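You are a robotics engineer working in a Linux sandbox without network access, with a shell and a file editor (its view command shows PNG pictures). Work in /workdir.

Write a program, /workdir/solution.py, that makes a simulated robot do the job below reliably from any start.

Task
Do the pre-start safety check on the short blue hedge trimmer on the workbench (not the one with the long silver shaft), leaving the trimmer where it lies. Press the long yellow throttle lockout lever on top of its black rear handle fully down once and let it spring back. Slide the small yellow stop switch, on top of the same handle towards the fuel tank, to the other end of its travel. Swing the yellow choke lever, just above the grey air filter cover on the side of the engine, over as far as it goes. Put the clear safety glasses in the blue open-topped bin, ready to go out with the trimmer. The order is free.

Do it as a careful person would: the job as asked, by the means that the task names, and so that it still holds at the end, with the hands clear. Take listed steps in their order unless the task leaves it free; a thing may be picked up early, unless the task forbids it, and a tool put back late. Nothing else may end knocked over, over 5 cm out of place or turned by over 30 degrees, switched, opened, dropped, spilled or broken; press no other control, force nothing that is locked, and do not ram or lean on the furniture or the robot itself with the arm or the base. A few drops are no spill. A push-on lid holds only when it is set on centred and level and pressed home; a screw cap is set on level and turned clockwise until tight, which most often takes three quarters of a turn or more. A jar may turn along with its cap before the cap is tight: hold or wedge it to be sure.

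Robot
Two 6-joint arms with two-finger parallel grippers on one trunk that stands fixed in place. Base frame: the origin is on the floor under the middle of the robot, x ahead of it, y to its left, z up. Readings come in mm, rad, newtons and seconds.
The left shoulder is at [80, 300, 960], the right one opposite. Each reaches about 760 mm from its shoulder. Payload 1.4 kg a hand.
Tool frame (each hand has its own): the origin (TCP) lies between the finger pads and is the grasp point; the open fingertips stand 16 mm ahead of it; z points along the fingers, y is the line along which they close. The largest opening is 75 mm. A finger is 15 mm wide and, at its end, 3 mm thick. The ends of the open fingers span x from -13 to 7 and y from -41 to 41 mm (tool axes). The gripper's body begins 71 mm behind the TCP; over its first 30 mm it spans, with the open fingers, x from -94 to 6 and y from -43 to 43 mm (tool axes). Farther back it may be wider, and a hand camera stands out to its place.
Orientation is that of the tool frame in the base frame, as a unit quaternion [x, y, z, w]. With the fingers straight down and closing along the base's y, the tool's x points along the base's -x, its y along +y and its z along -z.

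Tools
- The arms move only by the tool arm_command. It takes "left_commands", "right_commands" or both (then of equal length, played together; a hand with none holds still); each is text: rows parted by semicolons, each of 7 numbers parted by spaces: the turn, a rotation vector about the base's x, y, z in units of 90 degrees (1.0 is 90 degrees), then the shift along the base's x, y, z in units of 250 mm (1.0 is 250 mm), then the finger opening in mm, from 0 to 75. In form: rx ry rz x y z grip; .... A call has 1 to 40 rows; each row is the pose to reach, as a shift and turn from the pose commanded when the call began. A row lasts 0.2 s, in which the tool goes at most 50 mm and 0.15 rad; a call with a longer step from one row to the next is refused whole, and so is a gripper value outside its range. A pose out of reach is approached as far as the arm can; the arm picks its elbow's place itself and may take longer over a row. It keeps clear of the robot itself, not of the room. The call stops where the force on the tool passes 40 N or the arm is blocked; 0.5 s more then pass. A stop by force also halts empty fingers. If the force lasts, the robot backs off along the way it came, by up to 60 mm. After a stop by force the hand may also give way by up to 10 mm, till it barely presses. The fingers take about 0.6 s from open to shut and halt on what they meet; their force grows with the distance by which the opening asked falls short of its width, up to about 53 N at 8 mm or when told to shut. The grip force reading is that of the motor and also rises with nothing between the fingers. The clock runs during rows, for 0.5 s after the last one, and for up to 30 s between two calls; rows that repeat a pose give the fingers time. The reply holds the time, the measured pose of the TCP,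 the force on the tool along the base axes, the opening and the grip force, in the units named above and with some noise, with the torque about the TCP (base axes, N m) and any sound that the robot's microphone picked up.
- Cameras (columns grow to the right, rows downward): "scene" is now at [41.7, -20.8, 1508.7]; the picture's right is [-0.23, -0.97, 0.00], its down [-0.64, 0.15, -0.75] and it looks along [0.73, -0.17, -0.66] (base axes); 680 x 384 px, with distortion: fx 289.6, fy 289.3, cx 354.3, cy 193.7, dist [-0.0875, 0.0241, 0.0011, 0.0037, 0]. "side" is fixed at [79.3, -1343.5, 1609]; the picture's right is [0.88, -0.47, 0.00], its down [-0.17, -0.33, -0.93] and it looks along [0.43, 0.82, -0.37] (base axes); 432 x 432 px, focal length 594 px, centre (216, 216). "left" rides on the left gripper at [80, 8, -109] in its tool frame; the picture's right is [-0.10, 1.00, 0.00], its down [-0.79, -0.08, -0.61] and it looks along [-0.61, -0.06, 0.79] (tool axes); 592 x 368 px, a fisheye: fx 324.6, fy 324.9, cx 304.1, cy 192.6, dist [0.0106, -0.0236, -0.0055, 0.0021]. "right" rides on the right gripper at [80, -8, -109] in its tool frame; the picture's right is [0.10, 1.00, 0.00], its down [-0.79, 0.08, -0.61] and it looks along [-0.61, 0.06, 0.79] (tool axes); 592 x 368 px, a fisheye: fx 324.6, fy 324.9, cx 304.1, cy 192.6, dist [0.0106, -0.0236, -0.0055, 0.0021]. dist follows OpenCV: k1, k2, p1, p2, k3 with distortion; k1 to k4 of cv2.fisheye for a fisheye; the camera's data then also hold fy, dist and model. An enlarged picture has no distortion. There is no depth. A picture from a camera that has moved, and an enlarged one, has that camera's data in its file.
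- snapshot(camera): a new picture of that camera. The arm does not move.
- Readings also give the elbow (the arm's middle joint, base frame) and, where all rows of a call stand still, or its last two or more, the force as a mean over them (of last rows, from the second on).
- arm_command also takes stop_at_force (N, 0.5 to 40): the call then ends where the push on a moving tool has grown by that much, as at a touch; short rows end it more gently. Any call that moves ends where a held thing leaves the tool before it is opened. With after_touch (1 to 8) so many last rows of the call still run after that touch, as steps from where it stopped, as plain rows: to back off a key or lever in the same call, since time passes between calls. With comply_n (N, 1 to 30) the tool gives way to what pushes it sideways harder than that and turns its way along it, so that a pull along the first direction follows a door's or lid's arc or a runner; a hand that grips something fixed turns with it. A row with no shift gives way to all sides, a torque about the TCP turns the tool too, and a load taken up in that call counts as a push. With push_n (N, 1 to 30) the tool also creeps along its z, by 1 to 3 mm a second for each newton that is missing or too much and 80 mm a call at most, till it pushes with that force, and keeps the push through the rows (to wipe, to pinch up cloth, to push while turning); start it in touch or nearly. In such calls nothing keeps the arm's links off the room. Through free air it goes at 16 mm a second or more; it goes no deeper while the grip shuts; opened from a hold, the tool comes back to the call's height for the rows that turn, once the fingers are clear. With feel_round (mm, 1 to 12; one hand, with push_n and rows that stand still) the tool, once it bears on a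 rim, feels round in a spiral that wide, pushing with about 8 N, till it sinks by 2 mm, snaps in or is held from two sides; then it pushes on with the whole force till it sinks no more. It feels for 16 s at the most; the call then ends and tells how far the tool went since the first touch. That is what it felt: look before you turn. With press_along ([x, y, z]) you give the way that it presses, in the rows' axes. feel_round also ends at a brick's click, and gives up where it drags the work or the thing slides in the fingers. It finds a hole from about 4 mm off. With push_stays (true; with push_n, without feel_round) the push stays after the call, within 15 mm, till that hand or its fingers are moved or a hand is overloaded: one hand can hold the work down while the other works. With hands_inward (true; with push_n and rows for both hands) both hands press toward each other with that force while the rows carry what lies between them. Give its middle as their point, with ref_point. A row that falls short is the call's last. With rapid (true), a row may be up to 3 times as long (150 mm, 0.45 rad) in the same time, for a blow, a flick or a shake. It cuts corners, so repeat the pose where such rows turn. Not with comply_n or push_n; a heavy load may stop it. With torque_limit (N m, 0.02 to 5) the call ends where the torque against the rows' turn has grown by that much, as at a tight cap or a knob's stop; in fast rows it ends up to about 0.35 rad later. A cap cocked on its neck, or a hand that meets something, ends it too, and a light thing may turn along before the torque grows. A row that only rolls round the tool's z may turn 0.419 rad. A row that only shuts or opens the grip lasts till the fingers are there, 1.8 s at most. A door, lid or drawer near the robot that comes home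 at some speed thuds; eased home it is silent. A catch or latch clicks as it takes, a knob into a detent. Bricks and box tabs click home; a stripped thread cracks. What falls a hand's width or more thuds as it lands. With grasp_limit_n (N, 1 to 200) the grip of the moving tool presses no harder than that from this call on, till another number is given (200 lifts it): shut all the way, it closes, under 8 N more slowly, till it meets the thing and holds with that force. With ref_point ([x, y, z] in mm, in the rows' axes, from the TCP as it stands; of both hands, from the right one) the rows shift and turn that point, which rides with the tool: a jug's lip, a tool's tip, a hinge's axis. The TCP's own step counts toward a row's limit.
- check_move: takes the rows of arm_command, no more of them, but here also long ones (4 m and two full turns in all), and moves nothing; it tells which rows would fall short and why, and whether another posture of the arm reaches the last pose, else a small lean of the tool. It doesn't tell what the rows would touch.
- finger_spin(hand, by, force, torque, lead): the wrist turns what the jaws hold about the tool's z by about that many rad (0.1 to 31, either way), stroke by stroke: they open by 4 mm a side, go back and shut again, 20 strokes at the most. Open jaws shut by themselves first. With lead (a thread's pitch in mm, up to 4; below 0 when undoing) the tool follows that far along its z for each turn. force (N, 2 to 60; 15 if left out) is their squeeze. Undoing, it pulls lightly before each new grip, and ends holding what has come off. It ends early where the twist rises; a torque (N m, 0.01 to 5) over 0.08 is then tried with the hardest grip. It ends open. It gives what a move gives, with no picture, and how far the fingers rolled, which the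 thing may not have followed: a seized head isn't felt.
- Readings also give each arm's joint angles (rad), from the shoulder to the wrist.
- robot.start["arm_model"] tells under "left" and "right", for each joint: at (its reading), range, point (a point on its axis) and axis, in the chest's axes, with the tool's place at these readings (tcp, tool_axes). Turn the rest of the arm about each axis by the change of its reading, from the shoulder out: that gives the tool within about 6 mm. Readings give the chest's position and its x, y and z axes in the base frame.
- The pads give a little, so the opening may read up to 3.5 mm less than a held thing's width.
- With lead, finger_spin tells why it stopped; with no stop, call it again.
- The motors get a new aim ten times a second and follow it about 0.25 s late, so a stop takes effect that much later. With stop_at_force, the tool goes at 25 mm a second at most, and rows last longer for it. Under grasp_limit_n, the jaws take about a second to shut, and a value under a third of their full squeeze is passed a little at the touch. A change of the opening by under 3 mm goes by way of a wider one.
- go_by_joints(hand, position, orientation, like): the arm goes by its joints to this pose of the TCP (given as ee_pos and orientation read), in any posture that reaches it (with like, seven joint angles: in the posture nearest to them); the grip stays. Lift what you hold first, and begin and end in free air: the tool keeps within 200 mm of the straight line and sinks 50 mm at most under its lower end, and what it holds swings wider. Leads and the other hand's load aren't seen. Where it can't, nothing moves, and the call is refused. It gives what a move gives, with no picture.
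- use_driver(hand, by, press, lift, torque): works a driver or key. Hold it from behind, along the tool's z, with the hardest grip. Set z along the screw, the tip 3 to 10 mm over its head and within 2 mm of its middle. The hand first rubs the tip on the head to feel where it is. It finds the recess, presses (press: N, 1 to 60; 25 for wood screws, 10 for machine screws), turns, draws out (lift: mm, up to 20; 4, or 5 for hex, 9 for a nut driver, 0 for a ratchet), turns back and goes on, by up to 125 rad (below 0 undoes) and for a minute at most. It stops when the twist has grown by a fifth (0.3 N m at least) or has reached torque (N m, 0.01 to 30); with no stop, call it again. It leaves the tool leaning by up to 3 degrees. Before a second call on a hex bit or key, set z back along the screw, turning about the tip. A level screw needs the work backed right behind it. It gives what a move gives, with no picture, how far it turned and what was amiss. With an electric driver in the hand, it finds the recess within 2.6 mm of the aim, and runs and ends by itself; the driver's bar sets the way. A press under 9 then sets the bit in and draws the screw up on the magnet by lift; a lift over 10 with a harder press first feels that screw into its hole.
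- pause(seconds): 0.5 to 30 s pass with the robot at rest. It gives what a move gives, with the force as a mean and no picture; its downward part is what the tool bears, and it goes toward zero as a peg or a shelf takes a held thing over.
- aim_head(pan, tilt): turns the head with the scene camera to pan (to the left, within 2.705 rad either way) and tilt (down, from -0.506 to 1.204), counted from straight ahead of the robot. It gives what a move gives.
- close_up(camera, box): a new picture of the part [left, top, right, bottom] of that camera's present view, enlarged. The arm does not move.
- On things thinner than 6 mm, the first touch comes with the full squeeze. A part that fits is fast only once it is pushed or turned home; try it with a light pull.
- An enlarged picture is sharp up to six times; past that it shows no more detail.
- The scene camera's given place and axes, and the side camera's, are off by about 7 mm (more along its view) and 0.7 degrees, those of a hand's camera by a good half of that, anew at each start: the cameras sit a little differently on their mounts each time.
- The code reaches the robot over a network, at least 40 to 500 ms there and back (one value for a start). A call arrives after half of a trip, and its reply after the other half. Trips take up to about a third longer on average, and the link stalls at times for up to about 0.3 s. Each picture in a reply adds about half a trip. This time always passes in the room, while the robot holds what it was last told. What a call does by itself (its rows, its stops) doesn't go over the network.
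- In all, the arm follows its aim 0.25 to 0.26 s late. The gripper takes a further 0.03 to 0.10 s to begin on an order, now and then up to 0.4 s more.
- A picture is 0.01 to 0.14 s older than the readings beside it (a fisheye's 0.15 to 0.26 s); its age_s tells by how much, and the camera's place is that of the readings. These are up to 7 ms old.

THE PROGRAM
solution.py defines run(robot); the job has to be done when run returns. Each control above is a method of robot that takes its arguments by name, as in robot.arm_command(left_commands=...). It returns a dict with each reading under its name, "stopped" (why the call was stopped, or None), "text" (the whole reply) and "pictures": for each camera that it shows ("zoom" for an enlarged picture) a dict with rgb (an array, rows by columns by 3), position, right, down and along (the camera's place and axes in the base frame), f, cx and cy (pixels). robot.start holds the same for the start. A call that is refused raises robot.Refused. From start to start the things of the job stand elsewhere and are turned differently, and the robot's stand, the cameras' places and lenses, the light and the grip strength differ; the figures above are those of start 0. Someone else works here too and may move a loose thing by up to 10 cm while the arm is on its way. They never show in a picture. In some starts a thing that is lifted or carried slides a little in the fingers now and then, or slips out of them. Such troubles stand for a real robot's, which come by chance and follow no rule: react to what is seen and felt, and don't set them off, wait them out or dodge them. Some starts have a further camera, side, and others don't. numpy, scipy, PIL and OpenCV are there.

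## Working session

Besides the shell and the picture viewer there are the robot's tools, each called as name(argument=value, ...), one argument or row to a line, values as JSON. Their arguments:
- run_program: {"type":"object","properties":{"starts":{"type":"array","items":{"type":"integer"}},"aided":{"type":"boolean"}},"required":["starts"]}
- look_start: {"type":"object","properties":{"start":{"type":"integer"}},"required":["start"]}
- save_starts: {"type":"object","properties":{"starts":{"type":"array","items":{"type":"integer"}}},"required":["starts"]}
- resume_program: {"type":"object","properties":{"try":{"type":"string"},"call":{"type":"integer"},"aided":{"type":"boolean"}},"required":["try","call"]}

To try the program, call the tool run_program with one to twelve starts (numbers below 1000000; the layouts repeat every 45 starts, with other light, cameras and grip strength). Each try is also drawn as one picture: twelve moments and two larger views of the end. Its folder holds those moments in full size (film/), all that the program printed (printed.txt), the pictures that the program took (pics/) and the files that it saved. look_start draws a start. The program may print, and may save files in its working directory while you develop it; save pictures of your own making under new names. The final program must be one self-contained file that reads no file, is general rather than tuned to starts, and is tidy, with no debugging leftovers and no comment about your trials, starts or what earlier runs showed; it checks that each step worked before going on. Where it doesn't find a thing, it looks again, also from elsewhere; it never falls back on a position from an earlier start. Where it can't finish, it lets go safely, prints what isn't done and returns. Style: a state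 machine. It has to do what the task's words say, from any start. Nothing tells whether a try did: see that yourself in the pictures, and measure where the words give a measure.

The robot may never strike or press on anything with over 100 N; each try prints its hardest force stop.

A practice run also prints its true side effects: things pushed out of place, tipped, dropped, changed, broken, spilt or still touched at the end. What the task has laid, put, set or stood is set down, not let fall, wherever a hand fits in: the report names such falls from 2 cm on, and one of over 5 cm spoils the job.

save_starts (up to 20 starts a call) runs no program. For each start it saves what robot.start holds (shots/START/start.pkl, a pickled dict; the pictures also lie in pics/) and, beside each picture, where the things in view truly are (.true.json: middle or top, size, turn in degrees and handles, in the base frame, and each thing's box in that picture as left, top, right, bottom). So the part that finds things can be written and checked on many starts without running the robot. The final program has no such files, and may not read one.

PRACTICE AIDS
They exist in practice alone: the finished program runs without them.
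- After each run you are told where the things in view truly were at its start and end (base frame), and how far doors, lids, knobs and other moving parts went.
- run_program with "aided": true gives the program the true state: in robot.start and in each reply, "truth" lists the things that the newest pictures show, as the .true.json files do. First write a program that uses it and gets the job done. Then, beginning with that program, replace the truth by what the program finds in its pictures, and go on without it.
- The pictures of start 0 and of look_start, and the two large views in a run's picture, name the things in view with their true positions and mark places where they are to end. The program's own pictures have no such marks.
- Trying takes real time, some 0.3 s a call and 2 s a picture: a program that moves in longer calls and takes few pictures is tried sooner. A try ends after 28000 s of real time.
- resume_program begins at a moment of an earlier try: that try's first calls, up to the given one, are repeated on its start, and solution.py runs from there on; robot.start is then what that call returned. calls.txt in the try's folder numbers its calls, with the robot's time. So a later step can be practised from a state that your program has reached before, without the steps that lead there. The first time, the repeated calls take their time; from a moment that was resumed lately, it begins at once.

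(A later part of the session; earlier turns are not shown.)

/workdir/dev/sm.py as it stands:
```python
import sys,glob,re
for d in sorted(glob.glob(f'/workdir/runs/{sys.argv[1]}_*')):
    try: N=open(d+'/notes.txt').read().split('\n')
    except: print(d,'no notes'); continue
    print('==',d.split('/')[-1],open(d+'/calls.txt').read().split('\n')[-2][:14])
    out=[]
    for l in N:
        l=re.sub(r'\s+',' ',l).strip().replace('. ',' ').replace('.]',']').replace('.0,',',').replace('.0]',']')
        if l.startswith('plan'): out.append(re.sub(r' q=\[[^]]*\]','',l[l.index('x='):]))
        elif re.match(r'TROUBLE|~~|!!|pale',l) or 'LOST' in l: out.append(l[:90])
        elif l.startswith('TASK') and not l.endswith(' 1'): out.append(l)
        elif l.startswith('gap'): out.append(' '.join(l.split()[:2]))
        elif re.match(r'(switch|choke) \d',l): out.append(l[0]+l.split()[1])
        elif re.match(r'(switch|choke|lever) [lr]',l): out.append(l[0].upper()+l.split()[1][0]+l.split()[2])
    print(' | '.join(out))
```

run_program(
  starts=[226,228,229,231,233,234,235,236],
)

```text
start 226: the program ran to its end; ended at 170 s after 117 calls; force stops 0; side effects: none; picture: runs/041_start226/film.png
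truly, at the start (base frame, mm): short hedge trimmer throttle lockout lever middle [690.0, 280.0, 1046.0], turned to -0.0 degrees (shut 0.0, open 9.0); short hedge trimmer choke lever middle [628.0, 9.0, 1065.0], turned to 0.0 degrees (shut 0.0, open 45.0); safety glasses middle [547.0, -215.0, 941.0], turned -177.0 degrees; parts bin middle [610.0, -404.0, 982.0], turned 38.0 degrees; safety glasses right temple middle [544.0, -239.0, 947.0], turned to -0.0 degrees (shut 0.0, open 88.0); safety glasses left temple middle [553.0, -246.0, 947.0], turned to -0.0 degrees (shut 0.0, open 88.0); short hedge trimmer throttle trigger middle [690.0, 242.0, 1012.0], turned to -0.0 degrees (shut 0.0, open 22.0); short hedge trimmer primer bulb middle [632.0, 68.0, 995.0], slid to -0.0 (shut 0.0, open 6.0); short hedge trimmer filter cover knob middle [586.0, 15.0, 1023.0], turned to 0.0 degrees (shut 0.0, open 90.0); short hedge trimmer air filter cover middle [601.0, 15.0, 1024.0], turned to 0.0 degrees (shut 0.0, open 100.0); short hedge trimmer fuel cap middle [690.0, 140.0, 1062.0], turned -90.0 degrees; short hedge trimmer starter handle middle [645.0, 105.0, 1123.0], slid to -0.0 (shut 0.0, open 450.0); short hedge trimmer middle [692.0, 96.0, 1024.0], turned -90.0 degrees
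truly, at the end (base frame, mm): short hedge trimmer throttle lockout lever middle [690.0, 280.0, 1046.0], turned to -0.0 degrees (shut 0.0, open 9.0); short hedge trimmer stop switch middle [690.0, 210.0, 1067.0], slid to 11.0 (shut 0.0, open 11.0); short hedge trimmer choke lever middle [620.0, 16.0, 1065.0], turned to 45.0 degrees (shut 0.0, open 45.0); safety glasses middle [606.0, -398.0, 945.0], turned 103.0 degrees; parts bin middle [610.0, -404.0, 982.0], turned 38.0 degrees
truly, parts that move: short hedge trimmer throttle lockout lever turns from 0 (shut) to 9 (open) degrees: -0 at the start, -0 to 9 on the way, -0 at the end; short hedge trimmer choke lever turns from 0 (shut) to 45 (open) degrees: 0 at the start, 0 to 45 on the way, 45 at the end; safety glasses right temple turns from 0 (shut) to 88 (open) degrees: -0 at the start, -0 to 0.1 on the way, -0 at the end; safety glasses left temple turns from 0 (shut) to 88 (open) degrees: -0 at the start, -0 to 0.2 on the way, -0 at the end; short hedge trimmer throttle trigger turns from 0 (shut) to 22 (open) degrees: -0 at the start, -0 to -0 on the way, -0 at the end; short hedge trimmer primer bulb slides from 0 (shut) to 6 (open) mm: -0 at the start, -0 to -0 on the way, -0 at the end; short hedge trimmer filter cover knob turns from 0 (shut) to 90 (open) degrees: 0 at the start, 0 to 0 on the way, 0 at the end; short hedge trimmer air filter cover turns from 0 (shut) to 100 (open) degrees: 0 at the start, 0 to 0 on the way, 0 at the end
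The whole job is done.

start 228: the program ran to its end; ended at 164 s after 109 calls; force stops 0; side effects: none; picture: runs/041_start228/film.png
truly, at the start (base frame, mm): short hedge trimmer throttle lockout lever middle [590.0, 341.0, 1046.0], turned to -0.0 degrees (shut 0.0, open 9.0); short hedge trimmer stop switch middle [590.0, 282.0, 1065.0], slid to -0.0 (shut 0.0, open 11.0); short hedge trimmer choke lever middle [528.0, 70.0, 1065.0], turned to 0.0 degrees (shut 0.0, open 45.0); safety glasses middle [431.0, -153.0, 941.0], turned 175.0 degrees; parts bin middle [494.0, -311.0, 982.0], turned -108.0 degrees; short hedge trimmer throttle trigger middle [590.0, 303.0, 1012.0], turned to -0.0 degrees (shut 0.0, open 22.0); short hedge trimmer filter cover knob middle [486.0, 76.0, 1023.0], turned to 0.0 degrees (shut 0.0, open 90.0); short hedge trimmer starter handle middle [545.0, 166.0, 1123.0], slid to -0.0 (shut 0.0, open 450.0); short hedge trimmer air filter cover middle [501.0, 76.0, 1024.0], turned to 0.0 degrees (shut 0.0, open 100.0); short hedge trimmer fuel cap middle [590.0, 201.0, 1062.0], turned -90.0 degrees; safety glasses left temple middle [433.0, -184.0, 947.0], turned to -0.0 degrees (shut 0.0, open 88.0); safety glasses right temple middle [425.0, -177.0, 947.0], turned to -0.0 degrees (shut 0.0, open 88.0); short hedge trimmer middle [592.0, 157.0, 1024.0], turned -90.0 degrees; short hedge trimmer spark plug boot middle [555.0, 1.0, 1036.0], turned to -0.0 degrees (shut 0.0, open 38.0)
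truly, at the end (base frame, mm): short hedge trimmer throttle lockout lever middle [590.0, 341.0, 1046.0], turned to -0.0 degrees (shut 0.0, open 9.0); short hedge trimmer stop switch middle [590.0, 271.0, 1067.0], slid to 11.0 (shut 0.0, open 11.0); short hedge trimmer choke lever middle [520.0, 77.0, 1065.0], turned to 45.0 degrees (shut 0.0, open 45.0); safety glasses middle [497.0, -301.0, 945.0], turned 164.0 degrees; parts bin middle [494.0, -311.0, 982.0], turned -108.0 degrees; safety glasses right temple middle [486.0, -323.0, 951.0], turned to -0.0 degrees (shut 0.0, open 88.0); safety glasses left temple middle [492.0, -332.0, 951.0], turned to 0.0 degrees (shut 0.0, open 88.0)
truly, parts that move: short hedge trimmer throttle lockout lever turns from 0 (shut) to 9 (open) degrees: -0 at the start, -0 to 9 on the way, -0 at the end; short hedge trimmer stop switch slides from 0 (shut) to 11 (open) mm: -0 at the start, -0 to 11 on the way, 11 at the end; short hedge trimmer choke lever turns from 0 (shut) to 45 (open) degrees: 0 at the start, 0 to 45 on the way, 45 at the end; short hedge trimmer throttle trigger turns from 0 (shut) to 22 (open) degrees: -0 at the start, -0 to -0 on the way, -0 at the end; short hedge trimmer filter cover knob turns from 0 (shut) to 90 (open) degrees: 0 at the start, 0 to 0 on the way, 0 at the end; short hedge trimmer starter handle slides from 0 (shut) to 450 (open) mm: -0 at the start, -0 to -0 on the way, -0 at the end; short hedge trimmer air filter cover turns from 0 (shut) to 100 (open) degrees: 0 at the start, 0 to 0 on the way, 0 at the end; safety glasses left temple turns from 0 (shut) to 88 (open) degrees: -0 at the start, -0 to 0.1 on the way, 0 at the end
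The whole job is done.

start 229: the program ran to its end; ended at 177 s after 115 calls; force stops 0; side effects: none; picture: runs/041_start229/film.png
truly, at the start (base frame, mm): short hedge trimmer throttle lockout lever middle [690.0, 350.0, 1046.0], turned to -0.0 degrees (shut 0.0, open 9.0); short hedge trimmer stop switch middle [690.0, 291.0, 1065.0], slid to -0.0 (shut 0.0, open 11.0); short hedge trimmer choke lever middle [628.0, 79.0, 1065.0], turned to 0.0 degrees (shut 0.0, open 45.0); safety glasses middle [528.0, -68.0, 941.0], turned -103.0 degrees; parts bin middle [614.0, -343.0, 982.0], turned 124.0 degrees; short hedge trimmer primer bulb middle [632.0, 138.0, 995.0], slid to -0.0 (shut 0.0, open 6.0); short hedge trimmer throttle trigger middle [690.0, 312.0, 1012.0], turned to -0.0 degrees (shut 0.0, open 22.0); short hedge trimmer filter cover knob middle [586.0, 85.0, 1023.0], turned to 0.0 degrees (shut 0.0, open 90.0); short hedge trimmer air filter cover middle [601.0, 85.0, 1024.0], turned to 0.0 degrees (shut 0.0, open 100.0); safety glasses right temple middle [550.0, -78.0, 947.0], turned to -0.0 degrees (shut 0.0, open 88.0); safety glasses left temple middle [559.0, -71.0, 947.0], turned to -0.0 degrees (shut 0.0, open 88.0); short hedge trimmer fuel cap middle [690.0, 210.0, 1062.0], turned -90.0 degrees; short hedge trimmer starter handle middle [645.0, 175.0, 1123.0], slid to -0.0 (shut 0.0, open 450.0); short hedge trimmer middle [692.0, 166.0, 1024.0], turned -90.0 degrees; short hedge trimmer spark plug boot middle [655.0, 10.0, 1036.0], turned to -0.0 degrees (shut 0.0, open 38.0)
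truly, at the end (base frame, mm): short hedge trimmer throttle lockout lever middle [690.0, 350.0, 1046.0], turned to -0.0 degrees (shut 0.0, open 9.0); short hedge trimmer stop switch middle [690.0, 280.0, 1067.0], slid to 11.0 (shut 0.0, open 11.0); short hedge trimmer choke lever middle [620.0, 86.0, 1065.0], turned to 45.0 degrees (shut 0.0, open 45.0); safety glasses middle [625.0, -333.0, 945.0], turned -108.0 degrees; parts bin middle [614.0, -343.0, 982.0], turned 124.0 degrees
truly, parts that move: short hedge trimmer throttle lockout lever turns from 0 (shut) to 9 (open) degrees: -0 at the start, -0 to 9 on the way, -0 at the end; short hedge trimmer stop switch slides from 0 (shut) to 11 (open) mm: -0 at the start, -0 to 11 on the way, 11 at the end; short hedge trimmer choke lever turns from 0 (shut) to 45 (open) degrees: 0 at the start, 0 to 45 on the way, 45 at the end; short hedge trimmer primer bulb slides from 0 (shut) to 6 (open) mm: -0 at the start, -0 to -0 on the way, -0 at the end; short hedge trimmer throttle trigger turns from 0 (shut) to 22 (open) degrees: -0 at the start, -0 to -0 on the way, -0 at the end; short hedge trimmer filter cover knob turns from 0 (shut) to 90 (open) degrees: 0 at the start, 0 to 0 on the way, 0 at the end; short hedge trimmer air filter cover turns from 0 (shut) to 100 (open) degrees: 0 at the start, 0 to 0 on the way, 0 at the end; safety glasses right temple turns from 0 (shut) to 88 (open) degrees: -0 at the start, -0 to 0.2 on the way, -0 at the end
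The whole job is done.

start 231: the program ran to its end; ended at 211 s after 129 calls; force stops 0; side effects: none; picture: runs/041_start231/film.png
truly, at the start (base frame, mm): short hedge trimmer throttle lockout lever middle [690.0, 327.0, 1046.0], turned to -0.0 degrees (shut 0.0, open 9.0); short hedge trimmer stop switch middle [690.0, 268.0, 1065.0], slid to -0.0 (shut 0.0, open 11.0); short hedge trimmer choke lever middle [628.0, 56.0, 1065.0], turned to 0.0 degrees (shut 0.0, open 45.0); safety glasses middle [515.0, -66.0, 941.0], turned -65.0 degrees; parts bin middle [646.0, -426.0, 982.0], turned 63.0 degrees; safety glasses right temple middle [539.0, -60.0, 947.0], turned to -0.0 degrees (shut 0.0, open 88.0); safety glasses left temple middle [541.0, -49.0, 947.0], turned to -0.0 degrees (shut 0.0, open 88.0); short hedge trimmer throttle trigger middle [690.0, 289.0, 1012.0], turned to -0.0 degrees (shut 0.0, open 22.0); short hedge trimmer primer bulb middle [632.0, 115.0, 995.0], slid to -0.0 (shut 0.0, open 6.0); short hedge trimmer filter cover knob middle [586.0, 62.0, 1023.0], turned to 0.0 degrees (shut 0.0, open 90.0); short hedge trimmer air filter cover middle [601.0, 62.0, 1024.0], turned to 0.0 degrees (shut 0.0, open 100.0); short hedge trimmer fuel cap middle [690.0, 187.0, 1062.0], turned -90.0 degrees; short hedge trimmer starter handle middle [645.0, 152.0, 1123.0], slid to -0.0 (shut 0.0, open 450.0); short hedge trimmer middle [692.0, 143.0, 1024.0], turned -90.0 degrees; short hedge trimmer spark plug boot middle [655.0, -13.0, 1036.0], turned to -0.0 degrees (shut 0.0, open 38.0)
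truly, at the end (base frame, mm): short hedge trimmer throttle lockout lever middle [690.0, 327.0, 1046.0], turned to -0.0 degrees (shut 0.0, open 9.0); short hedge trimmer stop switch middle [690.0, 257.0, 1067.0], slid to 11.0 (shut 0.0, open 11.0); short hedge trimmer choke lever middle [620.0, 63.0, 1065.0], turned to 45.0 degrees (shut 0.0, open 45.0); safety glasses middle [637.0, -436.0, 945.0], turned 9.0 degrees; parts bin middle [646.0, -426.0, 982.0], turned 63.0 degrees
truly, parts that move: short hedge trimmer throttle lockout lever turns from 0 (shut) to 9 (open) degrees: -0 at the start, -0 to 9 on the way, -0 at the end; short hedge trimmer stop switch slides from 0 (shut) to 11 (open) mm: -0 at the start, -0 to 11 on the way, 11 at the end; short hedge trimmer choke lever turns from 0 (shut) to 45 (open) degrees: 0 at the start, 0 to 45 on the way, 45 at the end; safety glasses right temple turns from 0 (shut) to 88 (open) degrees: -0 at the start, -0 to 0.5 on the way, 0 at the end; safety glasses left temple turns from 0 (shut) to 88 (open) degrees: -0 at the start, -0 to 0.4 on the way, 0 at the end; short hedge trimmer throttle trigger turns from 0 (shut) to 22 (open) degrees: -0 at the start, -0 to -0 on the way, -0 at the end; short hedge trimmer primer bulb slides from 0 (shut) to 6 (open) mm: -0 at the start, -0 to -0 on the way, -0 at the end; short hedge trimmer filter cover knob turns from 0 (shut) to 90 (open) degrees: 0 at the start, 0 to 0 on the way, 0 at the end
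Trouble: the glasses could not be recognised from the hand.
The whole job is done.

start 233: the program ran to its end; ended at 181 s after 112 calls; force stops 0; side effects: none; picture: runs/041_start233/film.png
truly, at the start (base frame, mm): short hedge trimmer throttle lockout lever middle [590.0, 305.0, 1046.0], turned to -0.0 degrees (shut 0.0, open 9.0); short hedge trimmer stop switch middle [590.0, 246.0, 1065.0], slid to -0.0 (shut 0.0, open 11.0); short hedge trimmer choke lever middle [528.0, 34.0, 1065.0], turned to 0.0 degrees (shut 0.0, open 45.0); safety glasses middle [412.0, -128.0, 941.0], turned 61.0 degrees; parts bin middle [621.0, -302.0, 982.0], turned 151.0 degrees; safety glasses left temple middle [383.0, -117.0, 947.0], turned to -0.0 degrees (shut 0.0, open 88.0); safety glasses right temple middle [393.0, -112.0, 947.0], turned to 0.0 degrees (shut 0.0, open 88.0); short hedge trimmer throttle trigger middle [590.0, 267.0, 1012.0], turned to -0.0 degrees (shut 0.0, open 22.0); short hedge trimmer primer bulb middle [532.0, 93.0, 995.0], slid to -0.0 (shut 0.0, open 6.0); short hedge trimmer filter cover knob middle [486.0, 40.0, 1023.0], turned to 0.0 degrees (shut 0.0, open 90.0); short hedge trimmer air filter cover middle [501.0, 40.0, 1024.0], turned to 0.0 degrees (shut 0.0, open 100.0); short hedge trimmer fuel cap middle [590.0, 165.0, 1062.0], turned -90.0 degrees; short hedge trimmer starter handle middle [545.0, 130.0, 1123.0], slid to -0.0 (shut 0.0, open 450.0); short hedge trimmer spark plug boot middle [555.0, -35.0, 1036.0], turned to -0.0 degrees (shut 0.0, open 38.0); short hedge trimmer middle [592.0, 121.0, 1024.0], turned -90.0 degrees
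truly, at the end (base frame, mm): short hedge trimmer throttle lockout lever middle [590.0, 305.0, 1046.0], turned to -0.0 degrees (shut 0.0, open 9.0); short hedge trimmer stop switch middle [590.0, 235.0, 1067.0], slid to 11.0 (shut 0.0, open 11.0); short hedge trimmer choke lever middle [520.0, 41.0, 1065.0], turned to 45.0 degrees (shut 0.0, open 45.0); safety glasses middle [619.0, -328.0, 945.0], turned 52.0 degrees; parts bin middle [621.0, -302.0, 982.0], turned 151.0 degrees
truly, parts that move: short hedge trimmer throttle lockout lever turns from 0 (shut) to 9 (open) degrees: -0 at the start, -0 to 9 on the way, -0 at the end; short hedge trimmer stop switch slides from 0 (shut) to 11 (open) mm: -0 at the start, -0 to 11 on the way, 11 at the end; short hedge trimmer choke lever turns from 0 (shut) to 45 (open) degrees: 0 at the start, 0 to 45 on the way, 45 at the end; safety glasses left temple turns from 0 (shut) to 88 (open) degrees: -0 at the start, -0 to 2.5 on the way, -0 at the end; safety glasses right temple turns from 0 (shut) to 88 (open) degrees: 0 at the start, 0 to 2.6 on the way, 0 at the end; short hedge trimmer throttle trigger turns from 0 (shut) to 22 (open) degrees: -0 at the start, -0 to -0 on the way, -0 at the end; short hedge trimmer primer bulb slides from 0 (shut) to 6 (open) mm: -0 at the start, -0 to -0 on the way, -0 at the end; short hedge trimmer filter cover knob turns from 0 (shut) to 90 (open) degrees: 0 at the start, 0 to 0 on the way, 0 at the end
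The whole job is done.

start 234: the program ran to its end; ended at 180 s after 117 calls; force stops 0; side effects: none; picture: runs/041_start234/film.png
truly, at the start (base frame, mm): short hedge trimmer throttle lockout lever middle [690.0, 265.0, 1046.0], turned to -0.0 degrees (shut 0.0, open 9.0); short hedge trimmer stop switch middle [690.0, 206.0, 1065.0], slid to -0.0 (shut 0.0, open 11.0); short hedge trimmer choke lever middle [628.0, -6.0, 1065.0], turned to 0.0 degrees (shut 0.0, open 45.0); safety glasses middle [498.0, -90.0, 941.0], turned 74.0 degrees; parts bin middle [673.0, -403.0, 982.0], turned -71.0 degrees; safety glasses left temple middle [467.0, -86.0, 947.0], turned to -0.0 degrees (shut 0.0, open 88.0); safety glasses right temple middle [476.0, -79.0, 947.0], turned to 0.0 degrees (shut 0.0, open 88.0); short hedge trimmer throttle trigger middle [690.0, 227.0, 1012.0], turned to -0.0 degrees (shut 0.0, open 22.0); short hedge trimmer primer bulb middle [632.0, 53.0, 995.0], slid to -0.0 (shut 0.0, open 6.0); short hedge trimmer spark plug boot middle [655.0, -75.0, 1036.0], turned to -0.0 degrees (shut 0.0, open 38.0); short hedge trimmer filter cover knob middle [586.0, 0.0, 1023.0], turned to 0.0 degrees (shut 0.0, open 90.0); short hedge trimmer air filter cover middle [601.0, 0.0, 1024.0], turned to 0.0 degrees (shut 0.0, open 100.0); short hedge trimmer fuel cap middle [690.0, 125.0, 1062.0], turned -90.0 degrees; short hedge trimmer starter handle middle [645.0, 90.0, 1123.0], slid to -0.0 (shut 0.0, open 450.0); short hedge trimmer middle [692.0, 81.0, 1024.0], turned -90.0 degrees
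truly, at the end (base frame, mm): short hedge trimmer throttle lockout lever middle [690.0, 265.0, 1046.0], turned to -0.0 degrees (shut 0.0, open 9.0); short hedge trimmer stop switch middle [690.0, 195.0, 1067.0], slid to 11.0 (shut 0.0, open 11.0); short hedge trimmer choke lever middle [620.0, 1.0, 1065.0], turned to 45.0 degrees (shut 0.0, open 45.0); safety glasses middle [644.0, -414.0, 945.0], turned 3.0 degrees; parts bin middle [673.0, -403.0, 982.0], turned -71.0 degrees
truly, parts that move: short hedge trimmer throttle lockout lever turns from 0 (shut) to 9 (open) degrees: -0 at the start, -0 to 9 on the way, -0 at the end; short hedge trimmer stop switch slides from 0 (shut) to 11 (open) mm: -0 at the start, -0 to 11 on the way, 11 at the end; short hedge trimmer choke lever turns from 0 (shut) to 45 (open) degrees: 0 at the start, 0 to 45 on the way, 45 at the end; safety glasses left temple turns from 0 (shut) to 88 (open) degrees: -0 at the start, -0 to 0.1 on the way, 0 at the end; safety glasses right temple turns from 0 (shut) to 88 (open) degrees: 0 at the start, 0 to 0.1 on the way, -0 at the end; short hedge trimmer throttle trigger turns from 0 (shut) to 22 (open) degrees: -0 at the start, -0 to -0 on the way, -0 at the end; short hedge trimmer primer bulb slides from 0 (shut) to 6 (open) mm: -0 at the start, -0 to -0 on the way, -0 at the end; short hedge trimmer spark plug boot turns from 0 (shut) to 38 (open) degrees: -0 at the start, -0 to -0 on the way, -0 at the end
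The whole job is done.

start 235: the program ran to its end; ended at 166 s after 116 calls; force stops 0; side effects: none; picture: runs/041_start235/film.png
truly, at the start (base frame, mm): short hedge trimmer throttle lockout lever middle [690.0, 285.0, 1046.0], turned to -0.0 degrees (shut 0.0, open 9.0); short hedge trimmer stop switch middle [690.0, 226.0, 1065.0], slid to -0.0 (shut 0.0, open 11.0); short hedge trimmer choke lever middle [628.0, 14.0, 1065.0], turned to 0.0 degrees (shut 0.0, open 45.0); safety glasses middle [567.0, -247.0, 941.0], turned -171.0 degrees; parts bin middle [699.0, -420.0, 982.0], turned -110.0 degrees; safety glasses right temple middle [567.0, -271.0, 947.0], turned to -0.0 degrees (shut 0.0, open 88.0); safety glasses left temple middle [576.0, -277.0, 947.0], turned to -0.0 degrees (shut 0.0, open 88.0); short hedge trimmer throttle trigger middle [690.0, 247.0, 1012.0], turned to -0.0 degrees (shut 0.0, open 22.0); short hedge trimmer primer bulb middle [632.0, 73.0, 995.0], slid to -0.0 (shut 0.0, open 6.0); short hedge trimmer filter cover knob middle [586.0, 20.0, 1023.0], turned to 0.0 degrees (shut 0.0, open 90.0); short hedge trimmer air filter cover middle [601.0, 20.0, 1024.0], turned to 0.0 degrees (shut 0.0, open 100.0); short hedge trimmer fuel cap middle [690.0, 145.0, 1062.0], turned -90.0 degrees; short hedge trimmer spark plug boot middle [655.0, -55.0, 1036.0], turned to -0.0 degrees (shut 0.0, open 38.0); short hedge trimmer starter handle middle [645.0, 110.0, 1123.0], slid to -0.0 (shut 0.0, open 450.0); short hedge trimmer middle [692.0, 101.0, 1024.0], turned -90.0 degrees
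truly, at the end (base frame, mm): short hedge trimmer throttle lockout lever middle [690.0, 285.0, 1046.0], turned to -0.0 degrees (shut 0.0, open 9.0); short hedge trimmer stop switch middle [690.0, 215.0, 1067.0], slid to 11.0 (shut 0.0, open 11.0); short hedge trimmer choke lever middle [620.0, 21.0, 1065.0], turned to 45.0 degrees (shut 0.0, open 45.0); safety glasses middle [684.0, -405.0, 945.0], turned 174.0 degrees; parts bin middle [699.0, -420.0, 982.0], turned -110.0 degrees
truly, parts that move: short hedge trimmer throttle lockout lever turns from 0 (shut) to 9 (open) degrees: -0 at the start, -0 to 9 on the way, -0 at the end; short hedge trimmer stop switch slides from 0 (shut) to 11 (open) mm: -0 at the start, -0 to 11 on the way, 11 at the end; short hedge trimmer choke lever turns from 0 (shut) to 45 (open) degrees: 0 at the start, 0 to 45 on the way, 45 at the end; safety glasses right temple turns from 0 (shut) to 88 (open) degrees: -0 at the start, -0 to 0.5 on the way, -0 at the end; safety glasses left temple turns from 0 (shut) to 88 (open) degrees: -0 at the start, -0 to 0.1 on the way, 0 at the end; short hedge trimmer throttle trigger turns from 0 (shut) to 22 (open) degrees: -0 at the start, -0 to -0 on the way, -0 at the end; short hedge trimmer primer bulb slides from 0 (shut) to 6 (open) mm: -0 at the start, -0 to -0 on the way, -0 at the end; short hedge trimmer filter cover knob turns from 0 (shut) to 90 (open) degrees: 0 at the start, 0 to 0 on the way, 0 at the end
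The whole job is done.

start 236: the program ran to its end; ended at 179 s after 117 calls; force stops 0; side effects: none; picture: runs/041_start236/film.png
truly, at the start (base frame, mm): short hedge trimmer throttle lockout lever middle [590.0, 262.0, 1046.0], turned to -0.0 degrees (shut 0.0, open 9.0); short hedge trimmer stop switch middle [590.0, 203.0, 1065.0], slid to -0.0 (shut 0.0, open 11.0); short hedge trimmer choke lever middle [528.0, -9.0, 1065.0], turned to 0.0 degrees (shut 0.0, open 45.0); safety glasses middle [460.0, -188.0, 941.0], turned -90.0 degrees; parts bin middle [519.0, -402.0, 982.0], turned -92.0 degrees; safety glasses right temple middle [483.0, -192.0, 947.0], turned to -0.0 degrees (shut 0.0, open 88.0); safety glasses left temple middle [490.0, -184.0, 947.0], turned to -0.0 degrees (shut 0.0, open 88.0); short hedge trimmer throttle trigger middle [590.0, 224.0, 1012.0], turned to -0.0 degrees (shut 0.0, open 22.0); short hedge trimmer filter cover knob middle [486.0, -3.0, 1023.0], turned to 0.0 degrees (shut 0.0, open 90.0); short hedge trimmer spark plug boot middle [555.0, -78.0, 1036.0], turned to -0.0 degrees (shut 0.0, open 38.0); short hedge trimmer air filter cover middle [501.0, -3.0, 1024.0], turned to 0.0 degrees (shut 0.0, open 100.0); short hedge trimmer primer bulb middle [532.0, 50.0, 995.0], slid to -0.0 (shut 0.0, open 6.0); short hedge trimmer fuel cap middle [590.0, 122.0, 1062.0], turned -90.0 degrees; short hedge trimmer starter handle middle [545.0, 87.0, 1123.0], slid to -0.0 (shut 0.0, open 450.0); short hedge trimmer middle [592.0, 78.0, 1024.0], turned -90.0 degrees
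truly, at the end (base frame, mm): short hedge trimmer throttle lockout lever middle [590.0, 262.0, 1046.0], turned to -0.0 degrees (shut 0.0, open 9.0); short hedge trimmer stop switch middle [590.0, 192.0, 1067.0], slid to 11.0 (shut 0.0, open 11.0); short hedge trimmer choke lever middle [520.0, -2.0, 1065.0], turned to 45.0 degrees (shut 0.0, open 45.0); safety glasses middle [527.0, -391.0, 945.0], turned 2.0 degrees; parts bin middle [519.0, -402.0, 982.0], turned -92.0 degrees; safety glasses left temple middle [521.0, -360.0, 951.0], turned to -0.0 degrees (shut 0.0, open 88.0)
truly, parts that move: short hedge trimmer throttle lockout lever turns from 0 (shut) to 9 (open) degrees: -0 at the start, -0 to 9 on the way, -0 at the end; short hedge trimmer stop switch slides from 0 (shut) to 11 (open) mm: -0 at the start, -0 to 11 on the way, 11 at the end; short hedge trimmer choke lever turns from 0 (shut) to 45 (open) degrees: 0 at the start, 0 to 45 on the way, 45 at the end; safety glasses right temple turns from 0 (shut) to 88 (open) degrees: -0 at the start, -0 to 0.3 on the way, 0 at the end; safety glasses left temple turns from 0 (shut) to 88 (open) degrees: -0 at the start, -0 to 0.1 on the way, -0 at the end; short hedge trimmer throttle trigger turns from 0 (shut) to 22 (open) degrees: -0 at the start, -0 to -0 on the way, -0 at the end; short hedge trimmer filter cover knob turns from 0 (shut) to 90 (open) degrees: 0 at the start, 0 to 0 on the way, 0 at the end; short hedge trimmer spark plug boot turns from 0 (shut) to 38 (open) degrees: -0 at the start, -0 to -0 on the way, -0 at the end
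The whole job is done.
```

```bash
cd /workdir/dev; python3 sm.py 041 | cut -c1-420
```

```text
== 041_start226 117 170.2 s cl
s0.02 | c0.00 | x=49 dip=57 fwd=-20 lean=20 -> fall=9 low=1 tilt=15 roll=9 clear=9 | gap 3.6 | gap 0.1 | pale 929 0.8 | Ll0 | gap 34.6 | Sl0 | gap 18.7 | s1.05 | Cl0 | s0.97 | c1.00
== 041_start228 109 163.5 s cl
s0.07 | c0.00 | x=1 dip=60 fwd=3 lean=0 -> fall=-0 low=2 tilt=7 roll=7 clear=11 | gap 4.2 | gap 0.2 | pale 1156 0.86 | Ll0 | gap 34.9 | Sl0 | gap 18.6 | s1.02 | Cl0 | s1.10 | c0.97
== 041_start229 115 177.3 s cl
s0.00 | c0.02 | x=46 dip=85 fwd=32 lean=20 -> fall=11 low=2 tilt=23 roll=10 clear=6 | gap 4.1 | gap 0.1 | pale 1360 0.86 | Ll0 | gap 35.1 | Sl0 | gap 18.3 | s1.02 | Cl0 | s1.00 | c1.00
== 041_start231 129 211.2 s cl
s0.02 | c0.02 | x=21 dip=72 fwd=-14 lean=20 -> fall=7 low=2 tilt=15 roll=11 clear=1 | L5 g 0.22 LOST j=14/2 tip=[ 19 -29 46] gap=26 | TROUBLE the glasses could not be recognised from the hand | s0.00 | c0.00 | TASK glasses 2 | x=38 dip=69 fwd=28 lean=10 -> fall=14 low=2 tilt=26 roll=-19 clear=4 | gap 3.9 | L19 b 0.89/0.37 LOST j=21/1 tip=[ 4 -4 228] gap=4 | gap 0.0 | pale 821 0.71 | Ll0 | gap 35.5 | Sl0 | gap 18.5 | 
== 041_start233 112 180.4 s cl
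s0.00 | c0.00 | x=-29 dip=50 fwd=-10 lean=10 -> fall=9 low=2 tilt=18 roll=-17 clear=3 | gap 4.6 | L20 b 0.96/0.43 LOST j=2/1 tip=[-33 38 78] gap=5 | gap 0.0 | pale 1616 0.8 | Ll0 | gap 35.4 | Sl0 | gap 18.0 | s1.10 | Cl0 | s0.95 | c0.97
== 041_start234 117 180.3 s cl
s0.10 | c0.00 | x=-1 dip=54 fwd=5 lean=0 -> fall=-0 low=2 tilt=9 roll=-9 clear=13 | gap 4.0 | gap 0.6 | pale 1105 0.86 | Ll0 | gap 34.9 | Sl0 | gap 17.9 | s1.05 | Cl0 | s1.12 | c0.97
== 041_start235 116 166.0 s cl
s0.00 | c0.05 | x=-0 dip=48 fwd=6 lean=0 -> fall=0 low=1 tilt=7 roll=7 clear=15 | gap 3.8 | L8 b 0.84/0.50 LOST j=28/3 tip=[ 51 -164 222] gap=4 | gap 0.1 | pale 1423 1.0 | Ll0 | gap 35.6 | Sl0 | gap 18.2 | s0.97 | Cl0 | s1.07 | c0.97
== 041_start236 117 179.2 s cl
s0.07 | c0.00 | x=27 dip=67 fwd=22 lean=10 -> fall=-1 low=2 tilt=7 roll=-7 clear=13 | gap 4.1 | L21 b 0.92/0.37 LOST j=3/0 tip=[ 9 29 70] gap=4 | gap 0.0 | pale 988 0.86 | Ll0 | gap 35.4 | Sl0 | gap 18.1 | s1.02 | Cl0 | s1.10 | c0.97
```

```bash
cd /workdir/dev; cat build.sh; wc -l src/*; ls /workdir /workdir/runs | head -80
```

```text
#!/bin/bash
# usage: build.sh [experiment.py]  (keeps #DEV lines)   |   build.sh final
cd /workdir/dev
if [ "$1" = final ]; then cat src/*.py | grep -v '#DEV' > ../solution.py
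else cat src/*.py $1 > ../solution.py; fi
cat src/*.py > sol.py
python3 -m py_compile ../solution.py
  261 src/10_geom.py
  134 src/15_fit.py
   95 src/20_trimmer.py
  136 src/25_things.py
  274 src/30_arm.py
  204 src/35_find.py
  201 src/38_plan.py
   38 src/39_controls.py
  456 src/50_job.py
   23 src/90_dev.py
 1822 total
/workdir:
__pycache__
dev
pics
runs
shots
solution.py
start0

/workdir/runs:
004_start0
005_start17
006_start17
007_start38
008_start38
009_start38
010_start2
011_start15
011_start18
011_start2
011_start23
011_start40
011_start5
012_start12
012_start15
012_start31
012_start36
013_start2
014_start2
015_start2
016_start2
017_start2
018_start2
019_start2
019_start5
020_start2
021_start2
022_start2
023_start2
024_start2
025_start2
025_start5
026_start15
026_start18
026_start31
026_start5
027_start15
027_start23
027_start31
027_start38
027_start44
027_start7
028_start68
028_start69
028_start73
028_start76
028_start81
028_start89
029_start81
030_start46
030_start48
030_start49
030_start51
030_start53
030_start54
030_start55
030_start56
031_start57
031_start58
031_start59
031_start61
031_start62
031_start64
031_start65
031_start66
031_start67
031_start70
031_start71
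031_start72
032_start113
```

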